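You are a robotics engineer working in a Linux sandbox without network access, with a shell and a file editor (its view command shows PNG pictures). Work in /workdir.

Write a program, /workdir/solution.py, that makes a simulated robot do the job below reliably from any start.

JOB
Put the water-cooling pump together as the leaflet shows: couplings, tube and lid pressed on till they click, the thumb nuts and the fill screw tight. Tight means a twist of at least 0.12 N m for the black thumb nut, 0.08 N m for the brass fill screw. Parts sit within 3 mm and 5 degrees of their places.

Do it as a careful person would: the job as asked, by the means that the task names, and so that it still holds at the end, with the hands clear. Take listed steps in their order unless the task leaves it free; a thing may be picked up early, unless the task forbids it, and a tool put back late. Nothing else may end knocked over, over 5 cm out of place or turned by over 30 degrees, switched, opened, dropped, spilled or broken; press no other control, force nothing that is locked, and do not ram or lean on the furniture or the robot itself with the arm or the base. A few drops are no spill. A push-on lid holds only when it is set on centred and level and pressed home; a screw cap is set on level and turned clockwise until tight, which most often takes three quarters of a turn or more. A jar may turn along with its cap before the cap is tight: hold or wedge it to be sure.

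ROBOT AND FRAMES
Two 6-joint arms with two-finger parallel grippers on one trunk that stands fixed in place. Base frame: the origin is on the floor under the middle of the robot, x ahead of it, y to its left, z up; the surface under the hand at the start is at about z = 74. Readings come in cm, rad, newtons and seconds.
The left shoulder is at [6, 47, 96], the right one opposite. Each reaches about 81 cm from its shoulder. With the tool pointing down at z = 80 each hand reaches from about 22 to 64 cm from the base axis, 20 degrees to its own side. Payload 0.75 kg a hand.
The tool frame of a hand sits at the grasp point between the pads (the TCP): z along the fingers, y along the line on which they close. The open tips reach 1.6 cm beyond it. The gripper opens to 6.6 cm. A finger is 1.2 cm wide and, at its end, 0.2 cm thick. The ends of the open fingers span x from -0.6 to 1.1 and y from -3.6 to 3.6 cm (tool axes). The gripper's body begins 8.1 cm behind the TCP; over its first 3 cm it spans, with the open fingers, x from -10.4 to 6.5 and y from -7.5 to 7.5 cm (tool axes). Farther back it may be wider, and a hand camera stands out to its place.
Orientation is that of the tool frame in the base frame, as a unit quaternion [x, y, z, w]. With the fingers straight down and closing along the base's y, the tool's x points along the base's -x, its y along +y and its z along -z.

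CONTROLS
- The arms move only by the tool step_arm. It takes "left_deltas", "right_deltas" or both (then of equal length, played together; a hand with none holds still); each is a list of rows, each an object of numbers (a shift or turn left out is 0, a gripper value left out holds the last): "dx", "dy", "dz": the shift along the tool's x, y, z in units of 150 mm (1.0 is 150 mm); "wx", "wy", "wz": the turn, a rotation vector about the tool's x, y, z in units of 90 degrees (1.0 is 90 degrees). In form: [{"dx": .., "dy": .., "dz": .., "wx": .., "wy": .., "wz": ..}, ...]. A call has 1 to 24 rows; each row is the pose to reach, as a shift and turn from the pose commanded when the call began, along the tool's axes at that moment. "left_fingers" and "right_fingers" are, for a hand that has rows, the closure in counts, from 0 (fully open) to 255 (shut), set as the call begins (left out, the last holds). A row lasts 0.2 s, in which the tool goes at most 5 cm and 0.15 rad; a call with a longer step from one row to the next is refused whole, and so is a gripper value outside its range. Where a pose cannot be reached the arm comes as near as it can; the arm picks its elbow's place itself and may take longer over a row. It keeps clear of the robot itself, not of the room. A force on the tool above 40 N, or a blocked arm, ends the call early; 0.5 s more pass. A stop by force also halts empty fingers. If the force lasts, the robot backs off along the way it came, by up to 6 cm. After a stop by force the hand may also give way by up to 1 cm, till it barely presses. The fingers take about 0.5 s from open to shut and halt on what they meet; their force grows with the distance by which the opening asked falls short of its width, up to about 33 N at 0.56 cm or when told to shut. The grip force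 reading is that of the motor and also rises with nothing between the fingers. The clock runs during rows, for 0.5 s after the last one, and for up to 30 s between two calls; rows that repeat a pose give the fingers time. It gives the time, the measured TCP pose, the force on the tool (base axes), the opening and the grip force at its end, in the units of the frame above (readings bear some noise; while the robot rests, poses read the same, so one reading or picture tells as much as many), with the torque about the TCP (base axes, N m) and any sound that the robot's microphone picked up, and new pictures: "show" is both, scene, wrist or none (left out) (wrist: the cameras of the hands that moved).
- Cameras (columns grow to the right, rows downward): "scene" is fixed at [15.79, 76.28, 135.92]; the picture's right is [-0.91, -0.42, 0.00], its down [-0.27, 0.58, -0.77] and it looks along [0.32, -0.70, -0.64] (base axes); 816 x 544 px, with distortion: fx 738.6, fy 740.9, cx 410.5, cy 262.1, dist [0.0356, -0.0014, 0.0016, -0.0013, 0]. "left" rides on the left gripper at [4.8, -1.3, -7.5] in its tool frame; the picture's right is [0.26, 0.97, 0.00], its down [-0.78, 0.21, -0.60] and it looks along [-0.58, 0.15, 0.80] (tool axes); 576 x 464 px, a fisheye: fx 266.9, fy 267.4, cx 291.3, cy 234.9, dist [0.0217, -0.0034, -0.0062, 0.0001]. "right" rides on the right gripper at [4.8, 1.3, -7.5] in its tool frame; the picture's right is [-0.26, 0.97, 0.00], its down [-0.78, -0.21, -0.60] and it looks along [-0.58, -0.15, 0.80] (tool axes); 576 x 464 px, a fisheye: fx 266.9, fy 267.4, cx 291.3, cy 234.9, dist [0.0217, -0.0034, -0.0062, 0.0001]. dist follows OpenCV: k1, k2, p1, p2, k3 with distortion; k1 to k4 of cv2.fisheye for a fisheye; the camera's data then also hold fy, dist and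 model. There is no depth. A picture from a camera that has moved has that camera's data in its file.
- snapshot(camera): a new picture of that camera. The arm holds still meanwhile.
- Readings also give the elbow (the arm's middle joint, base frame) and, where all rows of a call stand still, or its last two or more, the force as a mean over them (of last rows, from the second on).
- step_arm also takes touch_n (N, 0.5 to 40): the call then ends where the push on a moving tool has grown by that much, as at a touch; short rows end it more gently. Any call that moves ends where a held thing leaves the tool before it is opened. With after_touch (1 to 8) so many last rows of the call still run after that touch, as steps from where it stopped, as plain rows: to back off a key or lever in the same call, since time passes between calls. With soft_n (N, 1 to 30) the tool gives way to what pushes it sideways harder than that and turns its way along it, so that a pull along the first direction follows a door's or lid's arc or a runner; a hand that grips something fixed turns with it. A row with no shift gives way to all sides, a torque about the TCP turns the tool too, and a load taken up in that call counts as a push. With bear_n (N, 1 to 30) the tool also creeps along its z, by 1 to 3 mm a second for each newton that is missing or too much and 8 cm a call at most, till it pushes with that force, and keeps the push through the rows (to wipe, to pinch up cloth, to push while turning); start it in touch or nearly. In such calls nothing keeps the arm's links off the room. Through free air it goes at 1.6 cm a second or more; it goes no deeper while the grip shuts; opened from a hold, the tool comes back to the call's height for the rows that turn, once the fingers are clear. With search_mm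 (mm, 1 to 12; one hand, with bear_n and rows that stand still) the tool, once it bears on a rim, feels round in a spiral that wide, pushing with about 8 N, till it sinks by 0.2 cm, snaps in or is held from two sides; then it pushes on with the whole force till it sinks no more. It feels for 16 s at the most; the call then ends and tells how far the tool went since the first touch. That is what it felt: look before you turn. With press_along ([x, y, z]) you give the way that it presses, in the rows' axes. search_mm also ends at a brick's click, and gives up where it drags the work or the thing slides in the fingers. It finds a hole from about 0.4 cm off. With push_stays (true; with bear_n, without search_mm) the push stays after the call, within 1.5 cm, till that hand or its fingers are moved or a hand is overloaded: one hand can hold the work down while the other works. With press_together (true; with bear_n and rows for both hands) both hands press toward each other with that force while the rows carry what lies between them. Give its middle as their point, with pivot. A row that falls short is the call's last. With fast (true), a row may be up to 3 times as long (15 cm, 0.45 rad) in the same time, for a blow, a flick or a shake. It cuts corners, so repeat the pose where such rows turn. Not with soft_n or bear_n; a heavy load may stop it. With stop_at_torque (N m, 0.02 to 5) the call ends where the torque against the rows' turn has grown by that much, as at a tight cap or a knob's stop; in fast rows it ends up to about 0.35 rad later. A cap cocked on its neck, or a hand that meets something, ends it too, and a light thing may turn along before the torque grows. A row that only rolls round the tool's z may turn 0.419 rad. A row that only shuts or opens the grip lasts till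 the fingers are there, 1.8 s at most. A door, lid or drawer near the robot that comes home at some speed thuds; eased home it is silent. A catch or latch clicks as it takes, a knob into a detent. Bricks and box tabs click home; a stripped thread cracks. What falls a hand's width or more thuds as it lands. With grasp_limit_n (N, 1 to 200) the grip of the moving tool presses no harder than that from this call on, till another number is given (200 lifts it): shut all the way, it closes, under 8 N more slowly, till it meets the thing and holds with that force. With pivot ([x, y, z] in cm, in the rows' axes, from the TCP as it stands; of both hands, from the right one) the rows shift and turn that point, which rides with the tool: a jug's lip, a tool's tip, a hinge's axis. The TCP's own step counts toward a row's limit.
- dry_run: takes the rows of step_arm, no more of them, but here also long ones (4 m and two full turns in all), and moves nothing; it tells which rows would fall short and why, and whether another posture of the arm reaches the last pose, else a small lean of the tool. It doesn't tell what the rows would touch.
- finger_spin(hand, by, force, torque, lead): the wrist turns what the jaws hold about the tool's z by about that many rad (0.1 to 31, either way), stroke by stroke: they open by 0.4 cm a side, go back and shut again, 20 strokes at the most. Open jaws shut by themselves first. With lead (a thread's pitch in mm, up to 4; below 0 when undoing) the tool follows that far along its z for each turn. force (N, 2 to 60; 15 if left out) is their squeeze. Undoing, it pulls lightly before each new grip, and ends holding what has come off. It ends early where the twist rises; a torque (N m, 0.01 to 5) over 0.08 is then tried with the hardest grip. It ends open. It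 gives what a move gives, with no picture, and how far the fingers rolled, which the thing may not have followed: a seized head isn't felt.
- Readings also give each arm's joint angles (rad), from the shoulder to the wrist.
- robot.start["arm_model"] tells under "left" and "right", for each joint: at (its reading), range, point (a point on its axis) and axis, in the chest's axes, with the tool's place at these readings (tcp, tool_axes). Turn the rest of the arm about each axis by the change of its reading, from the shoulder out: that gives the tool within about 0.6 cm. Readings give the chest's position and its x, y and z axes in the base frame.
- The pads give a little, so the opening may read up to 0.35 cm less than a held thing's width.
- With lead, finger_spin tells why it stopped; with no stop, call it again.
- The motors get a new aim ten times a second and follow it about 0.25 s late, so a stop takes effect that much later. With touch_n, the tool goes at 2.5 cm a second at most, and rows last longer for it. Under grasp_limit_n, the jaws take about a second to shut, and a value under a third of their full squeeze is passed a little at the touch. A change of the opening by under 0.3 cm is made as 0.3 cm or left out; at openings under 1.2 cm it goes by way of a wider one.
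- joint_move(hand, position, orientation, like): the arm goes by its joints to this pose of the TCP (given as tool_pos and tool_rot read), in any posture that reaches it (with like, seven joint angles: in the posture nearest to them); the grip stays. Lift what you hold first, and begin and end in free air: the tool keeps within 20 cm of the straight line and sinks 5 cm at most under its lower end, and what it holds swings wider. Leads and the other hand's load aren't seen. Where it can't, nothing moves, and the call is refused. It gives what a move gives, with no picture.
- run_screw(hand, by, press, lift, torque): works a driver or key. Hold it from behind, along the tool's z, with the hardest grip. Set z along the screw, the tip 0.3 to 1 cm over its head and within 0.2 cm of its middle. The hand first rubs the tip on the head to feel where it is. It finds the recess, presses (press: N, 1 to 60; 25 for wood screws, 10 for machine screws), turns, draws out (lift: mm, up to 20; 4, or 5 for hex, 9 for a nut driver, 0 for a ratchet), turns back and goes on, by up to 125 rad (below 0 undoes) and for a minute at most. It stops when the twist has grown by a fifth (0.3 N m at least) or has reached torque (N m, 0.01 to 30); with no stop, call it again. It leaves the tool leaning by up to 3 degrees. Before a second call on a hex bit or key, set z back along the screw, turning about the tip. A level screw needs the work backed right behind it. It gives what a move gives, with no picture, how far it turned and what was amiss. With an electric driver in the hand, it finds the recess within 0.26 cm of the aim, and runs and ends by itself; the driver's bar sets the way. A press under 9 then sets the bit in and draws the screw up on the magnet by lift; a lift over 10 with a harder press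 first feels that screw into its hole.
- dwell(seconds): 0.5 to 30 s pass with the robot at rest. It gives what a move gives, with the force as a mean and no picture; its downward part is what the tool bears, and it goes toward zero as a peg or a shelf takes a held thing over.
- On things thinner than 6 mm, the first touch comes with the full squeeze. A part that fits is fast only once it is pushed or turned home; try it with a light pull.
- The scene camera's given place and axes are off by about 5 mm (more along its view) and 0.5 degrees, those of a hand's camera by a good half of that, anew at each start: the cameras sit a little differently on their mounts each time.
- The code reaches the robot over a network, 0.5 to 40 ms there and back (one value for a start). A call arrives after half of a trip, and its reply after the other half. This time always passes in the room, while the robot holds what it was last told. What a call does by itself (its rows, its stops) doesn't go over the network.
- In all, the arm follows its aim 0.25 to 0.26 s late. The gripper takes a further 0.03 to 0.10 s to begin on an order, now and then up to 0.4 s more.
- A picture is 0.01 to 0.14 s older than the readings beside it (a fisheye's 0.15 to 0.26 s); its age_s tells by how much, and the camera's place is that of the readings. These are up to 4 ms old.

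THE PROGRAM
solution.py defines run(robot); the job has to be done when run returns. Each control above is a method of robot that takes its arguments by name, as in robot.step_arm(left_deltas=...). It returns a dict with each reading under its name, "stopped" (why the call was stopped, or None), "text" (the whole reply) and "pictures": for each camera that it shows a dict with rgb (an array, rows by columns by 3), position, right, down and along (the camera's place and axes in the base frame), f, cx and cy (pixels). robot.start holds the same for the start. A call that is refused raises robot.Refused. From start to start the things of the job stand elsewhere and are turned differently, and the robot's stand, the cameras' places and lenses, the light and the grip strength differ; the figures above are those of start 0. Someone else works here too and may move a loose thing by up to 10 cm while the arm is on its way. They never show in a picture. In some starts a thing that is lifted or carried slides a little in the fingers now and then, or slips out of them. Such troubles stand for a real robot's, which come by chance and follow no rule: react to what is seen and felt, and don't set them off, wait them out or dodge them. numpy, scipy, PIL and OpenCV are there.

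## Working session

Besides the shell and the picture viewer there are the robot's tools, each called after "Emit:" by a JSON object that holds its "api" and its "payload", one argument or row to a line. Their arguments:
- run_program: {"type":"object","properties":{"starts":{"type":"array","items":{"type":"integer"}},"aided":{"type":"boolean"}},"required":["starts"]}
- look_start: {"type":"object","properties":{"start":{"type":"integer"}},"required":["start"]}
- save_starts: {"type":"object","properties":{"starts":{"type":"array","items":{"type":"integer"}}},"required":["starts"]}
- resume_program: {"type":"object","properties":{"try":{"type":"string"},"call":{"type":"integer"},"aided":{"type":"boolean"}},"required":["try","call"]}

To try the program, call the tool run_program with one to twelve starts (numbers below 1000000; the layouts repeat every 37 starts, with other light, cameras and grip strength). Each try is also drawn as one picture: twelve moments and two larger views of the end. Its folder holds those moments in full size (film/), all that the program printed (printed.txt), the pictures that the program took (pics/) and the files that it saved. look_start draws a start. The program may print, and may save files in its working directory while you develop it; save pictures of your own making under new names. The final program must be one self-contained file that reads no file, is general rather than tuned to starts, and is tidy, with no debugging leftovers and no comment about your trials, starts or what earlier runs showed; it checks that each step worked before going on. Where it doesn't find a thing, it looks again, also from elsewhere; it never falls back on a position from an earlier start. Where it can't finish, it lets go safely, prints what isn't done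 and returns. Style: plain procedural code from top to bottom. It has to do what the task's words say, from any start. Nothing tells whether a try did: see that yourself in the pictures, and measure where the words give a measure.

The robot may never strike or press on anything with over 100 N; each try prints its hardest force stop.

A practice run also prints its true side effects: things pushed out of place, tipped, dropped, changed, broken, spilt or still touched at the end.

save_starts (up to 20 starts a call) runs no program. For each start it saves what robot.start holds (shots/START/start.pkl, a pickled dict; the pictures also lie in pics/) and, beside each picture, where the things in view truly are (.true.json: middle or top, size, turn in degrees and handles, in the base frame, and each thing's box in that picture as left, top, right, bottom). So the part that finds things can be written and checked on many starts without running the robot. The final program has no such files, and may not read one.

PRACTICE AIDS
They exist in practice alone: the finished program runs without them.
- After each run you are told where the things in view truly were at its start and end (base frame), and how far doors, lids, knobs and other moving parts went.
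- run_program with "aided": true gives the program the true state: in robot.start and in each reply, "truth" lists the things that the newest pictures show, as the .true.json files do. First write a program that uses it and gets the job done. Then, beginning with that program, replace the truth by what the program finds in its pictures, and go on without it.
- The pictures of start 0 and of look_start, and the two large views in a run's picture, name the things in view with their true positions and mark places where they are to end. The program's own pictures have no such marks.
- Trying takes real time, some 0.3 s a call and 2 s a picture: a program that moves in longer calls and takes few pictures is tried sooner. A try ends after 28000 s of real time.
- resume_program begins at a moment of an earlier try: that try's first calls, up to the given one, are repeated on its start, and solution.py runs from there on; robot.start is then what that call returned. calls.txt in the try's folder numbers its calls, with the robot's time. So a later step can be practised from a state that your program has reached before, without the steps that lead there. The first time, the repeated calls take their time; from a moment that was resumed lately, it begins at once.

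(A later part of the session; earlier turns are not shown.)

Emit:
{"api": "run_program", "payload": {
  "starts": [1,2,3,4,5,6,8,9,10,11,12,27],
  "aided": true
}}

```text
start 1: the program ran to its end; ended at 285 s after 132 calls; force stops 0; side effects: none; picture: runs/041_start1/film.png
truly, at the start (base frame, cm): pump body middle [48.4, 28.3, 77.4], turned -179.0 degrees; orange impeller middle [35.1, 31.7, 75.1], turned -27.0 degrees; red seal ring middle [41.8, 40.8, 75.5], turned -67.0 degrees; white pump top middle [54.3, 14.8, 75.6], turned 82.0 degrees; blue strainer middle [51.7, 0.0, 76.8], turned 97.0 degrees; black thumb nut middle [43.2, 14.8, 74.7], turned 101.0 degrees; black thumb nut middle [37.4, 4.8, 74.7], turned 18.0 degrees; black thumb nut middle [34.7, -3.8, 74.7], turned 9.0 degrees; black thumb nut middle [36.0, 11.7, 74.7], turned 30.0 degrees; chrome hose coupling middle [57.0, -20.9, 74.9], turned 179.0 degrees; chrome hose coupling middle [33.5, -12.0, 74.9], turned -74.0 degrees; clear reservoir tube middle [63.0, 0.1, 76.3], turned -37.0 degrees; black reservoir lid middle [59.5, -12.0, 75.0], turned -35.0 degrees; brass fill screw middle [43.6, 5.8, 75.0], turned 44.0 degrees; seal holder middle [41.8, 40.8, 74.9], turned -67.0 degrees; fitting holder middle [46.6, -8.0, 74.7], turned -90.0 degrees
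truly, at the end (base frame, cm): pump body middle [48.4, 28.3, 77.4], turned -179.0 degrees; orange impeller middle [50.2, 28.3, 77.9], turned -156.0 degrees; red seal ring middle [50.3, 28.3, 78.2], turned 104.0 degrees; white pump top middle [61.2, 13.5, 75.6], turned 85.0 degrees; blue strainer middle [51.7, 0.0, 76.8], turned 97.0 degrees; black thumb nut middle [43.2, 14.8, 74.7], turned 101.0 degrees; black thumb nut middle [37.4, 4.8, 74.7], turned 18.0 degrees; black thumb nut middle [34.7, -3.8, 74.7], turned 9.0 degrees; black thumb nut middle [36.0, 11.7, 74.7], turned 30.0 degrees; chrome hose coupling middle [57.0, -20.9, 74.9], turned 179.0 degrees; chrome hose coupling middle [33.5, -12.0, 74.9], turned -74.0 degrees; clear reservoir tube middle [63.0, 0.1, 76.3], turned -37.0 degrees; black reservoir lid middle [59.5, -12.0, 75.0], turned -35.0 degrees; brass fill screw middle [43.6, 5.8, 75.0], turned 44.0 degrees; seal holder middle [41.8, 40.8, 74.9], turned -67.0 degrees; key switch middle [44.7, -44.1, 75.5], turned -90.0 degrees
2 mounted; 6 mishaps

start 2: the program ran to its end; ended at 303 s after 147 calls; force stops 0; side effects: none; picture: runs/041_start2/film.png
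truly, at the start (base frame, cm): pump body middle [39.1, 3.4, 77.4], turned 175.0 degrees; orange impeller middle [22.3, 27.4, 75.1], turned 52.0 degrees; red seal ring middle [31.0, 24.8, 75.5], turned -78.0 degrees; white pump top middle [49.0, 24.3, 75.6], turned -60.0 degrees; blue strainer middle [44.8, -19.2, 76.8], turned -177.0 degrees; black thumb nut middle [24.0, -1.1, 74.7], turned 118.0 degrees; black thumb nut middle [38.2, -10.5, 74.7], turned 9.0 degrees; black thumb nut middle [19.7, -9.6, 74.7], turned -157.0 degrees; black thumb nut middle [36.6, 17.4, 74.7], turned -79.0 degrees; chrome hose coupling middle [47.1, 12.8, 74.9], turned 130.0 degrees; chrome hose coupling middle [22.4, 4.5, 74.9], turned -120.0 degrees; clear reservoir tube middle [24.0, 11.9, 76.3], turned -53.0 degrees; black reservoir lid middle [50.3, -13.9, 75.0], turned -80.0 degrees; brass fill screw middle [37.5, -5.9, 75.0], turned 89.0 degrees; fitting holder middle [31.6, -18.0, 74.7], turned -90.0 degrees; seal holder middle [31.0, 24.8, 74.9], turned -78.0 degrees
truly, at the end (base frame, cm): pump body middle [35.5, 7.0, 77.4], turned -166.0 degrees; orange impeller middle [37.2, 7.5, 77.9], turned -103.0 degrees; red seal ring middle [37.3, 7.3, 78.4], turned 131.0 degrees; white pump top middle [49.0, 24.3, 75.6], turned -60.0 degrees; blue strainer middle [44.8, -19.2, 76.8], turned -177.0 degrees; black thumb nut middle [24.0, -1.1, 74.7], turned 118.0 degrees; black thumb nut middle [38.2, -10.5, 74.7], turned 9.0 degrees; black thumb nut middle [19.7, -9.6, 74.7], turned -157.0 degrees; black thumb nut middle [36.6, 17.4, 74.7], turned -79.0 degrees; chrome hose coupling middle [47.1, 12.8, 74.9], turned 130.0 degrees; chrome hose coupling middle [22.4, 4.5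, 74.9], turned -120.0 degrees; clear reservoir tube middle [24.0, 11.9, 76.3], turned -53.0 degrees; black reservoir lid middle [50.3, -13.9, 75.0], turned -80.0 degrees; brass fill screw middle [37.5, -5.9, 75.0], turned 89.0 degrees; key switch middle [29.7, -46.9, 75.5], turned -90.0 degrees; key switch middle [33.5, -46.9, 75.5], turned -90.0 degrees
1 mounted; 6 mishaps

start 3: the program ran to its end; ended at 571 s after 285 calls; force stops 0; side effects: none; picture: runs/041_start3/film.png
truly, at the start (base frame, cm): pump body middle [36.8, -5.0, 77.4], turned 146.0 degrees; orange impeller middle [37.3, 9.8, 75.1], turned 148.0 degrees; red seal ring middle [38.1, 20.2, 75.5], turned -72.0 degrees; white pump top middle [55.8, 13.0, 75.6], turned 50.0 degrees; blue strainer middle [25.8, -27.0, 76.8], turned 86.0 degrees; black thumb nut middle [52.8, -12.0, 74.7], turned 46.0 degrees; black thumb nut middle [33.8, -17.6, 74.7], turned -137.0 degrees; black thumb nut middle [53.4, -42.4, 74.7], turned -56.0 degrees; black thumb nut middle [30.2, -25.3, 74.7], turned 104.0 degrees; chrome hose coupling middle [38.5, -43.1, 74.9], turned -56.0 degrees; chrome hose coupling middle [59.8, -13.2, 74.9], turned -44.0 degrees; clear reservoir tube middle [49.9, -20.5, 76.3], turned 22.0 degrees; black reservoir lid middle [31.7, -31.7, 75.0], turned 132.0 degrees; brass fill screw middle [48.3, -29.3, 75.0], turned -141.0 degrees; fitting holder middle [41.6, -28.0, 74.7], turned -90.0 degrees; seal holder middle [38.1, 20.2, 74.9], turned -72.0 degrees
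truly, at the end (base frame, cm): pump body middle [33.9, -3.1, 77.4], turned 103.0 degrees; orange impeller middle [34.3, -4.8, 77.9], turned 144.0 degrees; red seal ring middle [30.0, 12.3, 74.2], turned -131.0 degrees; white pump top middle [55.8, 13.0, 75.6], turned 50.0 degrees; blue strainer middle [25.8, -27.0, 76.8], turned 86.0 degrees; black thumb nut middle [52.8, -12.0, 74.7], turned 46.0 degrees; black thumb nut middle [33.8, -17.6, 74.7], turned -137.0 degrees; black thumb nut middle [53.4, -42.4, 74.7], turned -56.0 degrees; black thumb nut middle [30.2, -25.3, 74.7], turned 104.0 degrees; chrome hose coupling middle [38.5, -43.1, 74.9], turned -56.0 degrees; chrome hose coupling middle [59.8, -13.2, 74.9], turned -44.0 degrees; clear reservoir tube middle [49.9, -20.5, 76.3], turned 22.0 degrees; black reservoir lid middle [31.7, -31.7, 75.0], turned 132.0 degrees; brass fill screw middle [48.3, -29.3, 75.0], turned -141.0 degrees; key switch middle [39.7, -56.9, 75.5], turned -90.0 degrees; key switch middle [43.5, -56.9, 75.5], turned -90.0 degrees
1 mounted; 6 mishaps

start 4: the program ran to its end; ended at 1944 s after 1102 calls; force stops 0; side effects: none; picture: runs/041_start4/film.png
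truly, at the start (base frame, cm): pump body middle [45.1, -6.3, 77.4], turned 11.0 degrees; orange impeller middle [32.7, 5.6, 75.1], turned -30.0 degrees; red seal ring middle [31.2, 20.0, 75.5], turned -91.0 degrees; white pump top middle [51.5, 18.9, 75.6], turned 85.0 degrees; blue strainer middle [47.2, -19.2, 76.8], turned -166.0 degrees; black thumb nut middle [33.0, -35.6, 74.7], turned 11.0 degrees; black thumb nut middle [55.5, -31.4, 74.7], turned -131.0 degrees; black thumb nut middle [31.9, -8.7, 74.7], turned -22.0 degrees; black thumb nut middle [26.0, -17.8, 74.7], turned 78.0 degrees; chrome hose coupling middle [61.8, -32.5, 74.9], turned -102.0 degrees; chrome hose coupling middle [35.3, -21.1, 74.9], turned -61.0 degrees; clear reservoir tube middle [50.1, 4.6, 76.3], turned 176.0 degrees; black reservoir lid middle [52.2, -16.9, 75.0], turned 88.0 degrees; brass fill screw middle [60.6, 5.9, 75.0], turned 93.0 degrees; seal holder middle [31.2, 20.0, 74.9], turned -91.0 degrees; fitting holder middle [41.6, -23.0, 74.7], turned -90.0 degrees
truly, at the end (base frame, cm): pump body middle [26.7, -7.3, 77.4], turned -79.0 degrees; white pump top middle [26.7, -7.3, 79.6], turned -79.0 degrees; blue strainer middle [26.4, -5.6, 83.0], turned 104.0 degrees; black thumb nut middle [23.7, -1.7, 80.9], turned -119.0 degrees; black thumb nut middle [26.0, -13.7, 80.9], turned 86.0 degrees; black thumb nut middle [29.8, -13.0, 80.9], turned 84.0 degrees; black thumb nut middle [27.5, -1.0, 80.9], turned -154.0 degrees; chrome hose coupling middle [25.9, -10.5, 81.2], turned -85.0 degrees; chrome hose coupling middle [28.8, -9.9, 81.2], turned -2.0 degrees; clear reservoir tube middle [26.4, -5.6, 84.7], turned -104.0 degrees; black reservoir lid middle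 [26.4, -5.6, 89.5], turned -16.0 degrees; brass fill screw middle [26.4, -5.6, 90.8], turned -33.0 degrees; key switch middle [39.7, -51.9, 75.5], turned -90.0 degrees; key switch middle [39.7, -55.5, 75.5], turned -90.0 degrees; key switch middle [43.5, -51.9, 75.5], turned -90.0 degrees; key switch middle [39.7, -59.1, 75.5], turned -90.0 degrees
13 mounted; 1 mishaps

start 5: the program ran to its end; ended at 2182 s after 1243 calls; force stops 0; side effects: none; picture: runs/041_start5/film.png
truly, at the start (base frame, cm): pump body middle [51.5, 9.5, 77.4], turned 178.0 degrees; orange impeller middle [34.4, 14.9, 75.1], turned -143.0 degrees; red seal ring middle [35.0, 32.4, 75.5], turned -73.0 degrees; white pump top middle [51.3, 23.7, 75.6], turned -11.0 degrees; blue strainer middle [33.1, -4.1, 76.8], turned -53.0 degrees; black thumb nut middle [39.6, 17.0, 74.7], turned 171.0 degrees; black thumb nut middle [29.3, 7.3, 74.7], turned 42.0 degrees; black thumb nut middle [31.2, -23.6, 74.7], turned 139.0 degrees; black thumb nut middle [52.0, 1.1, 74.7], turned 158.0 degrees; chrome hose coupling middle [30.3, -15.0, 74.9], turned -163.0 degrees; chrome hose coupling middle [60.0, 0.2, 74.9], turned 45.0 degrees; clear reservoir tube middle [53.5, -16.9, 76.3], turned 132.0 degrees; black reservoir lid middle [32.8, -29.8, 75.0], turned 167.0 degrees; brass fill screw middle [51.2, -28.1, 75.0], turned 127.0 degrees; fitting holder middle [41.6, -13.0, 74.7], turned -90.0 degrees; seal holder middle [35.0, 32.4, 74.9], turned -73.0 degrees
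truly, at the end (base frame, cm): pump body middle [40.3, 14.5, 77.4], turned -148.0 degrees; white pump top middle [40.3, 14.4, 79.6], turned -148.0 degrees; blue strainer middle [41.8, 15.4, 83.0], turned -128.0 degrees; black thumb nut middle [36.1, 9.7, 80.9], turned -96.0 degrees; black thumb nut middle [34.1, 12.9, 80.9], turned 152.0 degrees; black thumb nut middle [44.4, 19.3, 80.9], turned -7.0 degrees; black thumb nut middle [46.4, 16.1, 80.9], turned -33.0 degrees; chrome hose coupling middle [37.0, 14.1, 81.3], turned 150.0 degrees; chrome hose coupling middle [38.6, 11.6, 81.2], turned -176.0 degrees; clear reservoir tube middle [41.8, 15.4, 84.7], turned 137.0 degrees; black reservoir lid middle [41.8, 15.4, 89.5], turned 127.0 degrees; brass fill screw middle [41.8, 15.4, 90.8], turned 58.0 degrees; key switch middle [39.7, -41.9, 75.5], turned -90.0 degrees; key switch middle [39.7, -45.5, 75.5], turned -90.0 degrees; key switch middle [39.7, -49.1, 75.5], turned -90.0 degrees; seal holder middle [35.0, 32.4, 74.9], turned -73.0 degrees
13 mounted; 1 mishaps

start 6: the program ran to its end; ended at 1328 s after 578 calls; force stops 0; side effects: none; picture: runs/041_start6/film.png
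truly, at the start (base frame, cm): pump body middle [52.7, 17.5, 77.4], turned -94.0 degrees; orange impeller middle [42.9, 20.3, 75.1], turned 67.0 degrees; red seal ring middle [26.6, 20.5, 75.5], turned -65.0 degrees; white pump top middle [26.8, 3.3, 75.6], turned -64.0 degrees; blue strainer middle [40.2, -3.1, 76.8], turned 24.0 degrees; black thumb nut middle [46.7, -13.2, 74.7], turned -124.0 degrees; black thumb nut middle [46.0, -27.8, 74.7], turned 57.0 degrees; black thumb nut middle [35.5, -36.2, 74.7], turned 124.0 degrees; black thumb nut middle [54.8, -28.5, 74.7], turned 173.0 degrees; chrome hose coupling middle [43.9, -37.7, 74.9], turned 159.0 degrees; chrome hose coupling middle [45.6, -6.9, 74.9], turned -160.0 degrees; clear reservoir tube middle [40.3, 5.4, 76.3], turned -60.0 degrees; black reservoir lid middle [48.0, -19.9, 75.0], turned 115.0 degrees; brass fill screw middle [26.8, -9.4, 75.0], turned -47.0 degrees; seal holder middle [26.6, 20.5, 74.9], turned -65.0 degrees; fitting holder middle [36.6, -23.0, 74.7], turned -90.0 degrees
truly, at the end (base frame, cm): pump body middle [46.7, 25.2, 77.4], turned -96.0 degrees; white pump top middle [46.7, 25.2, 79.6], turned -96.0 degrees; blue strainer middle [40.2, -3.1, 76.8], turned 24.0 degrees; black thumb nut middle [48.0, 18.9, 80.9], turned 97.0 degrees; black thumb nut middle [46.0, -27.8, 74.7], turned 57.0 degrees; black thumb nut middle [35.5, -36.2, 74.7], turned 124.0 degrees; black thumb nut middle [54.8, -28.5, 74.7], turned 173.0 degrees; chrome hose coupling middle [43.9, -37.7, 74.9], turned 159.0 degrees; chrome hose coupling middle [45.6, -6.9, 74.9], turned -160.0 degrees; clear reservoir tube middle [40.3, 5.4, 76.3], turned -60.0 degrees; black reservoir lid middle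 [48.0, -19.9, 75.0], turned 115.0 degrees; brass fill screw middle [26.8, -9.4, 75.0], turned -47.0 degrees; key switch middle [34.7, -51.9, 75.5], turned -90.0 degrees; key switch middle [38.5, -51.9, 75.5], turned -90.0 degrees; key switch middle [34.7, -55.5, 75.5], turned -90.0 degrees; key switch middle [38.5, -55.5, 75.5], turned -90.0 degrees
3 mounted; 6 mishaps

start 8: the program ran to its end; ended at 1594 s after 629 calls; force stops 0; side effects: none; picture: runs/041_start8/film.png
truly, at the start (base frame, cm): pump body middle [47.0, 1.3, 77.4], turned -179.0 degrees; orange impeller middle [43.3, -9.7, 75.1], turned -146.0 degrees; red seal ring middle [29.1, 12.7, 75.5], turned -100.0 degrees; white pump top middle [41.7, 19.3, 75.6], turned -83.0 degrees; blue strainer middle [41.8, -15.9, 76.8], turned -37.0 degrees; black thumb nut middle [26.3, -25.7, 74.7], turned -77.0 degrees; black thumb nut middle [25.7, -36.0, 74.7], turned 31.0 degrees; black thumb nut middle [56.0, -20.5, 74.7], turned -80.0 degrees; black thumb nut middle [23.3, -7.9, 74.7], turned 179.0 degrees; chrome hose coupling middle [56.0, -15.4, 74.9], turned 95.0 degrees; chrome hose coupling middle [27.9, -19.5, 74.9], turned -176.0 degrees; clear reservoir tube middle [32.0, -2.9, 76.3], turned -22.0 degrees; black reservoir lid middle [45.4, -27.8, 75.0], turned -87.0 degrees; brass fill screw middle [50.9, -23.8, 75.0], turned 113.0 degrees; fitting holder middle [36.6, -28.0, 74.7], turned -90.0 degrees; seal holder middle [29.1, 12.7, 74.9], turned -100.0 degrees
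truly, at the end (base frame, cm): pump body middle [35.5, -2.1, 77.4], turned -154.0 degrees; orange impeller middle [42.9, -3.9, 75.9], turned -175.0 degrees; red seal ring middle [29.1, 12.7, 75.5], turned -100.0 degrees; white pump top middle [41.7, 19.3, 75.6], turned -83.0 degrees; blue strainer middle [41.8, -15.9, 76.8], turned -37.0 degrees; black thumb nut middle [26.3, -25.7, 74.7], turned -77.0 degrees; black thumb nut middle [25.7, -36.0, 74.7], turned 31.0 degrees; black thumb nut middle [56.0, -20.5, 74.7], turned -80.0 degrees; black thumb nut middle [23.3, -7.9, 74.7], turned 179.0 degrees; chrome hose coupling middle [56.0, -15.4, 74.9], turned 95.0 degrees; chrome hose coupling middle [27.9, -19.5, 74.9], turned -176.0 degrees; clear reservoir tube middle [49.5, -39.5, 76.3], turned -110.0 degrees; black reservoir lid middle [45.4, -27.8, 75.0], turned -87.0 degrees; brass fill screw middle [50.9, -23.8, 75.0], turned 113.0 degrees; key switch middle [34.7, -56.9, 75.5], turned -90.0 degrees; key switch middle [38.5, -56.9, 75.5], turned -90.0 degrees
0 mounted; 6 mishaps

start 9: the program ran to its end; ended at 1239 s after 599 calls; force stops 0; side effects: none; picture: runs/041_start9/film.png
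truly, at the start (base frame, cm): pump body middle [38.9, 12.0, 77.4], turned -87.0 degrees; orange impeller middle [48.2, 47.5, 75.1], turned -106.0 degrees; red seal ring middle [26.6, 32.5, 75.5], turned -68.0 degrees; white pump top middle [42.1, 31.9, 75.6], turned -54.0 degrees; blue strainer middle [48.7, -9.8, 76.8], turned 162.0 degrees; black thumb nut middle [52.9, 9.9, 74.7], turned 29.0 degrees; black thumb nut middle [50.8, -1.7, 74.7], turned 48.0 degrees; black thumb nut middle [43.4, -11.6, 74.7], turned -157.0 degrees; black thumb nut middle [30.5, -8.3, 74.7], turned -125.0 degrees; chrome hose coupling middle [48.7, 10.6, 74.9], turned -74.0 degrees; chrome hose coupling middle [31.6, -22.5, 74.9], turned -116.0 degrees; clear reservoir tube middle [25.6, 11.7, 76.3], turned 28.0 degrees; black reservoir lid middle [58.1, 16.7, 75.0], turned 22.0 degrees; brass fill screw middle [27.3, -0.1, 75.0], turned 5.0 degrees; fitting holder middle [36.6, -8.0, 74.7], turned -90.0 degrees; seal holder middle [26.6, 32.5, 74.9], turned -68.0 degrees
truly, at the end (base frame, cm): pump body middle [37.2, 13.7, 77.4], turned -92.0 degrees; white pump top middle [37.2, 13.7, 79.6], turned -92.0 degrees; blue strainer middle [48.7, -9.8, 76.8], turned 162.0 degrees; black thumb nut middle [52.9, 9.9, 74.7], turned 29.0 degrees; black thumb nut middle [50.8, -1.7, 74.7], turned 48.0 degrees; black thumb nut middle [35.5, 19.9, 81.0], turned 49.0 degrees; black thumb nut middle [38.9, 7.6, 80.9], turned 45.0 degrees; chrome hose coupling middle [48.7, 10.6, 74.9], turned -74.0 degrees; chrome hose coupling middle [31.6, -22.5, 74.9], turned -116.0 degrees; clear reservoir tube middle [25.6, 11.7, 76.3], turned 28.0 degrees; black reservoir lid middle [58.1,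 16.7, 75.0], turned 22.0 degrees; brass fill screw middle [27.3, -0.1, 75.0], turned 5.0 degrees; key switch middle [34.7, -44.1, 75.5], turned -90.0 degrees; key switch middle [34.7, -40.5, 75.5], turned -90.0 degrees; key switch middle [34.7, -36.9, 75.5], turned -90.0 degrees; key switch middle [38.5, -44.1, 75.5], turned -90.0 degrees
4 mounted; 6 mishaps

start 10: the program ran to its end; ended at 1527 s after 719 calls; force stops 0; side effects: none; picture: runs/041_start10/film.png
truly, at the start (base frame, cm): pump body middle [47.5, 9.1, 77.4], turned -92.0 degrees; orange impeller middle [28.9, -10.1, 75.1], turned -68.0 degrees; red seal ring middle [35.8, 30.7, 75.5], turned -78.0 degrees; white pump top middle [50.6, 33.7, 75.6], turned 117.0 degrees; blue strainer middle [36.4, -5.4, 76.8], turned -77.0 degrees; black thumb nut middle [30.4, -19.8, 74.7], turned -68.0 degrees; black thumb nut middle [39.5, -0.7, 74.7], turned -113.0 degrees; black thumb nut middle [52.5, -13.1, 74.7], turned 86.0 degrees; black thumb nut middle [31.2, -3.8, 74.7], turned -132.0 degrees; chrome hose coupling middle [36.4, 10.5, 74.9], turned 131.0 degrees; chrome hose coupling middle [32.7, 15.6, 74.9], turned -160.0 degrees; clear reservoir tube middle [63.7, -18.8, 76.3], turned -79.0 degrees; black reservoir lid middle [53.7, -22.1, 75.0], turned 51.0 degrees; brass fill screw middle [54.8, -4.6, 75.0], turned -42.0 degrees; seal holder middle [35.8, 30.7, 74.9], turned -78.0 degrees; key bar case middle [46.6, -65.5, 75.8], turned -90.0 degrees
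truly, at the end (base frame, cm): pump body middle [41.0, 16.1, 77.4], turned -77.0 degrees; white pump top middle [40.9, 16.2, 79.6], turned -77.0 degrees; blue strainer middle [36.4, -5.4, 76.8], turned -77.0 degrees; black thumb nut middle [37.7, 21.6, 80.9], turned 155.0 degrees; black thumb nut middle [44.2, 10.6, 80.9], turned 42.0 degrees; black thumb nut middle [52.5, -13.1, 74.7], turned 86.0 degrees; black thumb nut middle [31.2, -3.8, 74.7], turned -132.0 degrees; chrome hose coupling middle [36.4, 10.5, 74.9], turned 131.0 degrees; chrome hose coupling middle [32.7, 15.6, 74.9], turned -160.0 degrees; clear reservoir tube middle [63.7, -18.8, 76.3], turned -79.0 degrees; black reservoir lid middle [53.7, -22.1, 75.0], turned 51.0 degrees; brass fill screw middle [54.8, -4.6, 75.0], turned -42.0 degrees; key switch middle [39.7, -41.9, 75.5], turned -90.0 degrees; key switch middle [39.7, -45.5, 75.5], turned -90.0 degrees; key switch middle [39.7, -49.1, 75.5], turned -90.0 degrees; key switch middle [43.5, -41.9, 75.5], turned -90.0 degrees
4 mounted; 7 mishaps

start 11: the program ran to its end; ended at 1271 s after 585 calls; force stops 0; side effects: none; picture: runs/041_start11/film.png
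truly, at the start (base frame, cm): pump body middle [45.9, 5.4, 77.4], turned 179.0 degrees; orange impeller middle [29.8, 11.5, 75.1], turned -128.0 degrees; red seal ring middle [37.2, 28.8, 75.5], turned -93.0 degrees; white pump top middle [52.6, 25.2, 75.6], turned -37.0 degrees; blue strainer middle [56.9, -1.7, 76.8], turned -96.0 degrees; black thumb nut middle [33.0, -9.9, 74.7], turned -98.0 degrees; black thumb nut middle [46.2, -37.6, 74.7], turned -109.0 degrees; black thumb nut middle [49.7, -29.2, 74.7], turned -120.0 degrees; black thumb nut middle [59.1, -34.6, 74.7], turned -116.0 degrees; chrome hose coupling middle [43.9, -5.8, 74.9], turned 22.0 degrees; chrome hose coupling middle [51.4, -9.4, 74.9], turned -7.0 degrees; clear reservoir tube middle [61.1, -26.6, 76.3], turned 93.0 degrees; black reservoir lid middle [30.0, 0.2, 75.0], turned 11.0 degrees; brass fill screw middle [34.5, -29.7, 75.0], turned 93.0 degrees; seal holder middle [37.2, 28.8, 74.9], turned -93.0 degrees; fitting holder middle [41.6, -23.0, 74.7], turned -90.0 degrees
truly, at the end (base frame, cm): pump body middle [47.0, 17.7, 77.4], turned 104.0 degrees; white pump top middle [47.0, 17.7, 79.6], turned 104.0 degrees; blue strainer middle [56.9, -1.7, 76.8], turned -96.0 degrees; black thumb nut middle [43.7, 23.2, 80.9], turned -16.0 degrees; black thumb nut middle [46.2, -37.6, 74.7], turned -109.0 degrees; black thumb nut middle [49.7, -29.2, 74.7], turned -120.0 degrees; black thumb nut middle [59.1, -34.6, 74.7], turned -116.0 degrees; chrome hose coupling middle [43.9, -5.8, 74.9], turned 22.0 degrees; chrome hose coupling middle [51.4, -9.4, 74.9], turned -7.0 degrees; clear reservoir tube middle [61.1, -26.6, 76.3], turned 93.0 degrees; black reservoir lid middle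 [30.0, 0.2, 75.0], turned 11.0 degrees; brass fill screw middle [34.5, -29.7, 75.0], turned 93.0 degrees; key switch middle [39.7, -51.9, 75.5], turned -90.0 degrees; key switch middle [39.7, -55.5, 75.5], turned -90.0 degrees; seal holder middle [37.2, 28.8, 74.9], turned -93.0 degrees; key switch middle [43.5, -51.9, 75.5], turned -90.0 degrees
3 mounted; 6 mishaps

start 12: the program ran to its end; ended at 1655 s after 734 calls; force stops 0; side effects: none; picture: runs/041_start12/film.png
truly, at the start (base frame, cm): pump body middle [46.6, 9.5, 77.4], turned -90.0 degrees; orange impeller middle [30.3, 19.7, 75.1], turned -99.0 degrees; red seal ring middle [34.6, 32.2, 75.5], turned -99.0 degrees; white pump top middle [48.8, 27.5, 75.6], turned 80.0 degrees; blue strainer middle [44.2, -4.2, 76.8], turned 142.0 degrees; black thumb nut middle [33.5, -25.9, 74.7], turned 70.0 degrees; black thumb nut middle [58.0, -16.4, 74.7], turned 1.0 degrees; black thumb nut middle [54.8, 1.2, 74.7], turned -123.0 degrees; black thumb nut middle [48.8, -3.0, 74.7], turned 68.0 degrees; chrome hose coupling middle [38.2, 24.1, 74.9], turned 4.0 degrees; chrome hose coupling middle [27.0, -9.0, 74.9], turned -33.0 degrees; clear reservoir tube middle [40.5, -25.8, 76.3], turned 162.0 degrees; black reservoir lid middle [50.3, -16.3, 75.0], turned -103.0 degrees; brass fill screw middle [35.3, 11.7, 75.0], turned -48.0 degrees; seal holder middle [34.6, 32.2, 74.9], turned -99.0 degrees; fitting holder middle [35.1, -3.4, 74.7], turned -108.0 degrees
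truly, at the end (base frame, cm): pump body middle [41.4, 15.7, 77.4], turned -14.0 degrees; white pump top middle [41.4, 15.7, 79.6], turned -14.0 degrees; blue strainer middle [44.2, -4.2, 76.8], turned 142.0 degrees; black thumb nut middle [47.8, 16.0, 80.9], turned -69.0 degrees; black thumb nut middle [58.0, -16.4, 74.7], turned 1.0 degrees; black thumb nut middle [48.8, -3.0, 74.7], turned 68.0 degrees; chrome hose coupling middle [38.2, 24.1, 74.9], turned 4.0 degrees; chrome hose coupling middle [27.0, -9.0, 74.9], turned -33.0 degrees; clear reservoir tube middle [40.5, -25.8, 76.3], turned 162.0 degrees; black reservoir lid middle [50.3, -16.3, 75.0], turned -103.0 degrees; brass fill screw middle [48.2, 44.3, 75.0], turned -8.0 degrees; key switch middle [39.7, -41.9, 75.5], turned -90.0 degrees; key switch middle [39.7, -45.5, 75.5], turned -90.0 degrees; key switch middle [39.7, -49.1, 75.5], turned -90.0 degrees; seal holder middle [34.6, 32.2, 74.9], turned -99.0 degrees; key switch middle [43.5, -41.9, 75.5], turned -90.0 degrees
3 mounted; 7 mishaps

start 27: the program ran to its end; ended at 1954 s after 1106 calls; force stops 0; side effects: pump strainer is still touched; picture: runs/041_start27/film.png
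truly, at the start (base frame, cm): pump body middle [43.3, -3.3, 77.4], turned -96.0 degrees; orange impeller middle [31.1, 6.0, 75.1], turned -113.0 degrees; red seal ring middle [30.7, 19.1, 75.5], turned -91.0 degrees; white pump top middle [43.2, 18.8, 75.6], turned -125.0 degrees; blue strainer middle [32.6, -44.0, 76.8], turned 39.0 degrees; black thumb nut middle [55.5, -33.8, 74.7], turned 35.0 degrees; black thumb nut middle [48.7, -31.2, 74.7], turned -98.0 degrees; black thumb nut middle [31.6, -1.7, 74.7], turned 123.0 degrees; black thumb nut middle [51.3, -25.7, 74.7], turned 119.0 degrees; chrome hose coupling middle [45.7, -18.2, 74.9], turned -139.0 degrees; chrome hose coupling middle [25.0, 9.5, 74.9], turned -20.0 degrees; clear reservoir tube middle [27.0, -26.1, 76.3], turned -109.0 degrees; black reservoir lid middle [27.3, -12.6, 75.0], turned 153.0 degrees; brass fill screw middle [24.6, -35.2, 75.0], turned -45.0 degrees; seal holder middle [30.7, 19.1, 74.9], turned -91.0 degrees; fitting holder middle [36.6, -28.0, 74.7], turned -90.0 degrees
truly, at the end (base frame, cm): pump body middle [27.4, -8.6, 77.4], turned -45.0 degrees; white pump top middle [27.4, -8.6, 79.6], turned -44.0 degrees; blue strainer middle [18.9, -9.4, 76.7], turned -139.0 degrees; black thumb nut middle [21.7, -5.7, 80.9], turned -89.0 degrees; black thumb nut middle [30.4, -14.3, 80.9], turned 105.0 degrees; black thumb nut middle [33.1, -11.6, 80.9], turned -118.0 degrees; black thumb nut middle [24.4, -3.0, 80.9], turned -56.0 degrees; chrome hose coupling middle [28.5, -11.7, 81.2], turned -52.0 degrees; chrome hose coupling middle [30.6, -9.7, 81.1], turned 160.0 degrees; clear reservoir tube middle [26.1, -7.4, 84.7], turned 176.0 degrees; black reservoir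 lid middle [24.4, -14.7, 75.0], turned 151.0 degrees; brass fill screw middle [24.6, -35.2, 75.0], turned -45.0 degrees; key switch middle [34.7, -56.9, 75.5], turned -90.0 degrees; key switch middle [38.5, -56.9, 75.5], turned -90.0 degrees; fitting holder middle [36.6, -28.0, 74.7], turned -90.0 degrees; key switch middle [34.7, -60.5, 75.5], turned -90.0 degrees
11 mounted; 8 mishaps
```

```bash
cd /workdir && cp -r src src_v2 && for s in 1 2 3 6 8 9 10 11 12 27; do echo "== $s"; grep "PRINT\|CRASH\|END\|  > " runs/041_start$s/log.txt | grep -v "heard: snap" | cut -c1-170; done
```

```text
== 1
 110 PRINT top: the top is not where it was
 122 PRINT top: the top can't be grasped
 124 PRINT top: the top can't be grasped
 126 PRINT top: the top can't be grasped
 128 PRINT top: the top can't be grasped
 129 PRINT top: the top can't be grasped
 132 PRINT Not done: top, nut 1, nut 2, nut 3, nut 4, coupling 1, coupling 2, strainer, tube, lid, screw
 132 END t 285.2 cpu 33.71
== 2
 132 PRINT ring: the ring does not sit right
 134 PRINT ring: the ring can't be grasped
 136 PRINT ring: the ring can't be grasped
 138 PRINT ring: the ring can't be grasped
 140 PRINT ring: the ring can't be grasped
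 142 PRINT ring: the ring can't be grasped
 147 PRINT Not done: ring, top, nut 1, nut 2, nut 3, nut 4, coupling 1, coupling 2, strainer, tube, lid, screw
 147 END t 302.6 cpu 39.62
== 3
 151 PRINT ring: the ring is not in the fingers as it should be
 175 PRINT ring: the ring is not in the fingers as it should be
 199 PRINT ring: the ring is not in the fingers as it should be
 224 PRINT ring: the ring is not in the fingers as it should be
 252 PRINT ring: the ring is not in the fingers as it should be
 281 PRINT ring: the ring is not in the fingers as it should be
 285 PRINT Not done: ring, top, nut 1, nut 2, nut 3, nut 4, coupling 1, coupling 2, strainer, tube, lid, screw
 285 END t 571.5 cpu 42.61
== 6
 260   > ['stopped in row 23 (left hand): the held thing left the tool; the commanded pose is now the measured one']
 265 PRINT nut 1: the pump is not where it was
 272 PRINT nut 1: the nut 1 is not where it was
 352 PRINT nut 1: the nut 1 is nowhere to be seen
 426 PRINT nut 1: the nut 1 is nowhere to be seen
 500 PRINT nut 1: the nut 1 is nowhere to be seen
 574 PRINT nut 1: the nut 1 is nowhere to be seen
 578 PRINT Not done: nut 1, nut 2, nut 3, nut 4, coupling 1, coupling 2, strainer, tube, lid, screw
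 578 END t 1327.9 cpu 85.04
== 8
 109   > ['stopped in row 24 (right hand): the held thing left the tool; the commanded pose is now the measured one']
 109 PRINT impeller: stopped in row 24 (right hand): the held thing left the tool; the commanded pose is now the measured one
 213 PRINT impeller: the impeller is nowhere to be seen
 316 PRINT impeller: the impeller is nowhere to be seen
 419 PRINT impeller: the impeller is nowhere to be seen
 522 PRINT impeller: the impeller is nowhere to be seen
 625 PRINT impeller: the impeller is nowhere to be seen
 629 PRINT Not done: impeller, ring, top, nut 1, nut 2, nut 3, nut 4, coupling 1, coupling 2, strainer, tube, lid, screw
 629 END t 1594.1 cpu 85.57
== 9
 384   > ['stopped in row 22 (left hand): the held thing left the tool; the commanded pose is now the measured one']
 389 PRINT nut 2: the pump is not where it was
 396 PRINT nut 2: the nut 2 lies a little elsewhere
 414 PRINT nut 2: the pump is not where it was
 418   > ['stopped in row 3 (left hand): the held thing left the tool; the commanded pose is now the measured one']
 418 PRINT nut 2: stopped in row 3 (left hand): the held thing left the tool; the commanded pose is now the measured one
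 514 PRINT nut 2: the nut 2 is nowhere to be seen
 595 PRINT nut 2: the nut 2 is nowhere to be seen
 599 PRINT Not done: nut 2, nut 3, nut 4, coupling 1, coupling 2, strainer, tube, lid, screw
 599 END t 1239.2 cpu 71.69
== 10
  72 PRINT impeller: the impeller is not where it was
 422 PRINT nut 2: the pump is not where it was
 429 PRINT nut 2: the nut 2 is not where it was
 502 PRINT nut 2: the nut 2 is nowhere to be seen
 573 PRINT nut 2: the nut 2 is nowhere to be seen
 644 PRINT nut 2: the nut 2 is nowhere to be seen
 715 PRINT nut 2: the nut 2 is nowhere to be seen
 719 PRINT Not done: nut 2, nut 3, nut 4, coupling 1, coupling 2, strainer, tube, lid, screw
 719 END t 1527.3 cpu 86.61
== 11
 297   > ['stopped in row 20 (left hand): the held thing left the tool; the commanded pose is now the measured one']
 302 PRINT nut 1: the pump is not where it was
 318 PRINT nut 1: the pump is not where it was
 324   > ['stopped in row 17 (left hand): the held thing left the tool; the commanded pose is now the measured one']
 324 PRINT nut 1: stopped in row 17 (left hand): the held thing left the tool; the commanded pose is now the measured one
 427 PRINT nut 1: the nut 1 is nowhere to be seen
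 504 PRINT nut 1: the nut 1 is nowhere to be seen
 580 PRINT nut 1: the nut 1 is nowhere to be seen
 585 PRINT Not done: nut 1, nut 2, nut 3, nut 4, coupling 1, coupling 2, strainer, tube, lid, screw
 585 END t 1271.2 cpu 81.63
== 12
 104   > ['stopped in row 6 (left hand): the held thing left the tool; the commanded pose is now the measured one']
 104 PRINT impeller: stopped in row 6 (left hand): the held thing left the tool; the commanded pose is now the measured one
 357   > ['stopped in row 11 (left hand): the held thing left the tool; the commanded pose is now the measured one']
 362 PRINT nut 1: the pump is not where it was
 371 PRINT nut 1: the nut 1 is not where it was
 459 PRINT nut 1: the nut 1 is nowhere to be seen
 550 PRINT nut 1: the nut 1 is nowhere to be seen
 640 PRINT nut 1: the nut 1 is nowhere to be seen
 730 PRINT nut 1: the nut 1 is nowhere to be seen
 734 PRINT Not done: nut 1, nut 2, nut 3, nut 4, coupling 1, coupling 2, strainer, tube, lid, screw
 734 END t 1654.7 cpu 111.17
== 27
 619 PRINT nut 4: the nut 4 sits askew in the fingers
 997   > ["right hand out of reach, approached as far as the arm can: row 3 (row 3: the arm would meet the robot's body; short by 0.3 cm and 0.105 rad)"]
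 998   > ["right hand out of reach, approached as far as the arm can: row 1 (row 1: the arm would meet the robot's body; short by 0.8 cm and 0.105 rad)"]
 999   > ["right hand out of reach, approached as far as the arm can: row 1 (row 1: the arm would meet the robot's body; short by 0.8 cm and 0.105 rad)"]
1017 PRINT tube: the tube sits askew in the fingers
1092 PRINT lid: the lid can't be grasped
1094 PRINT lid: the lid can't be grasped
1096 PRINT lid: the lid can't be grasped
1098 PRINT lid: the lid can't be grasped
1100 PRINT lid: the lid can't be grasped
1102 PRINT lid: the lid can't be grasped
1106 PRINT Not done: lid, screw
1106 END t 1953.5 cpu 98.87
```

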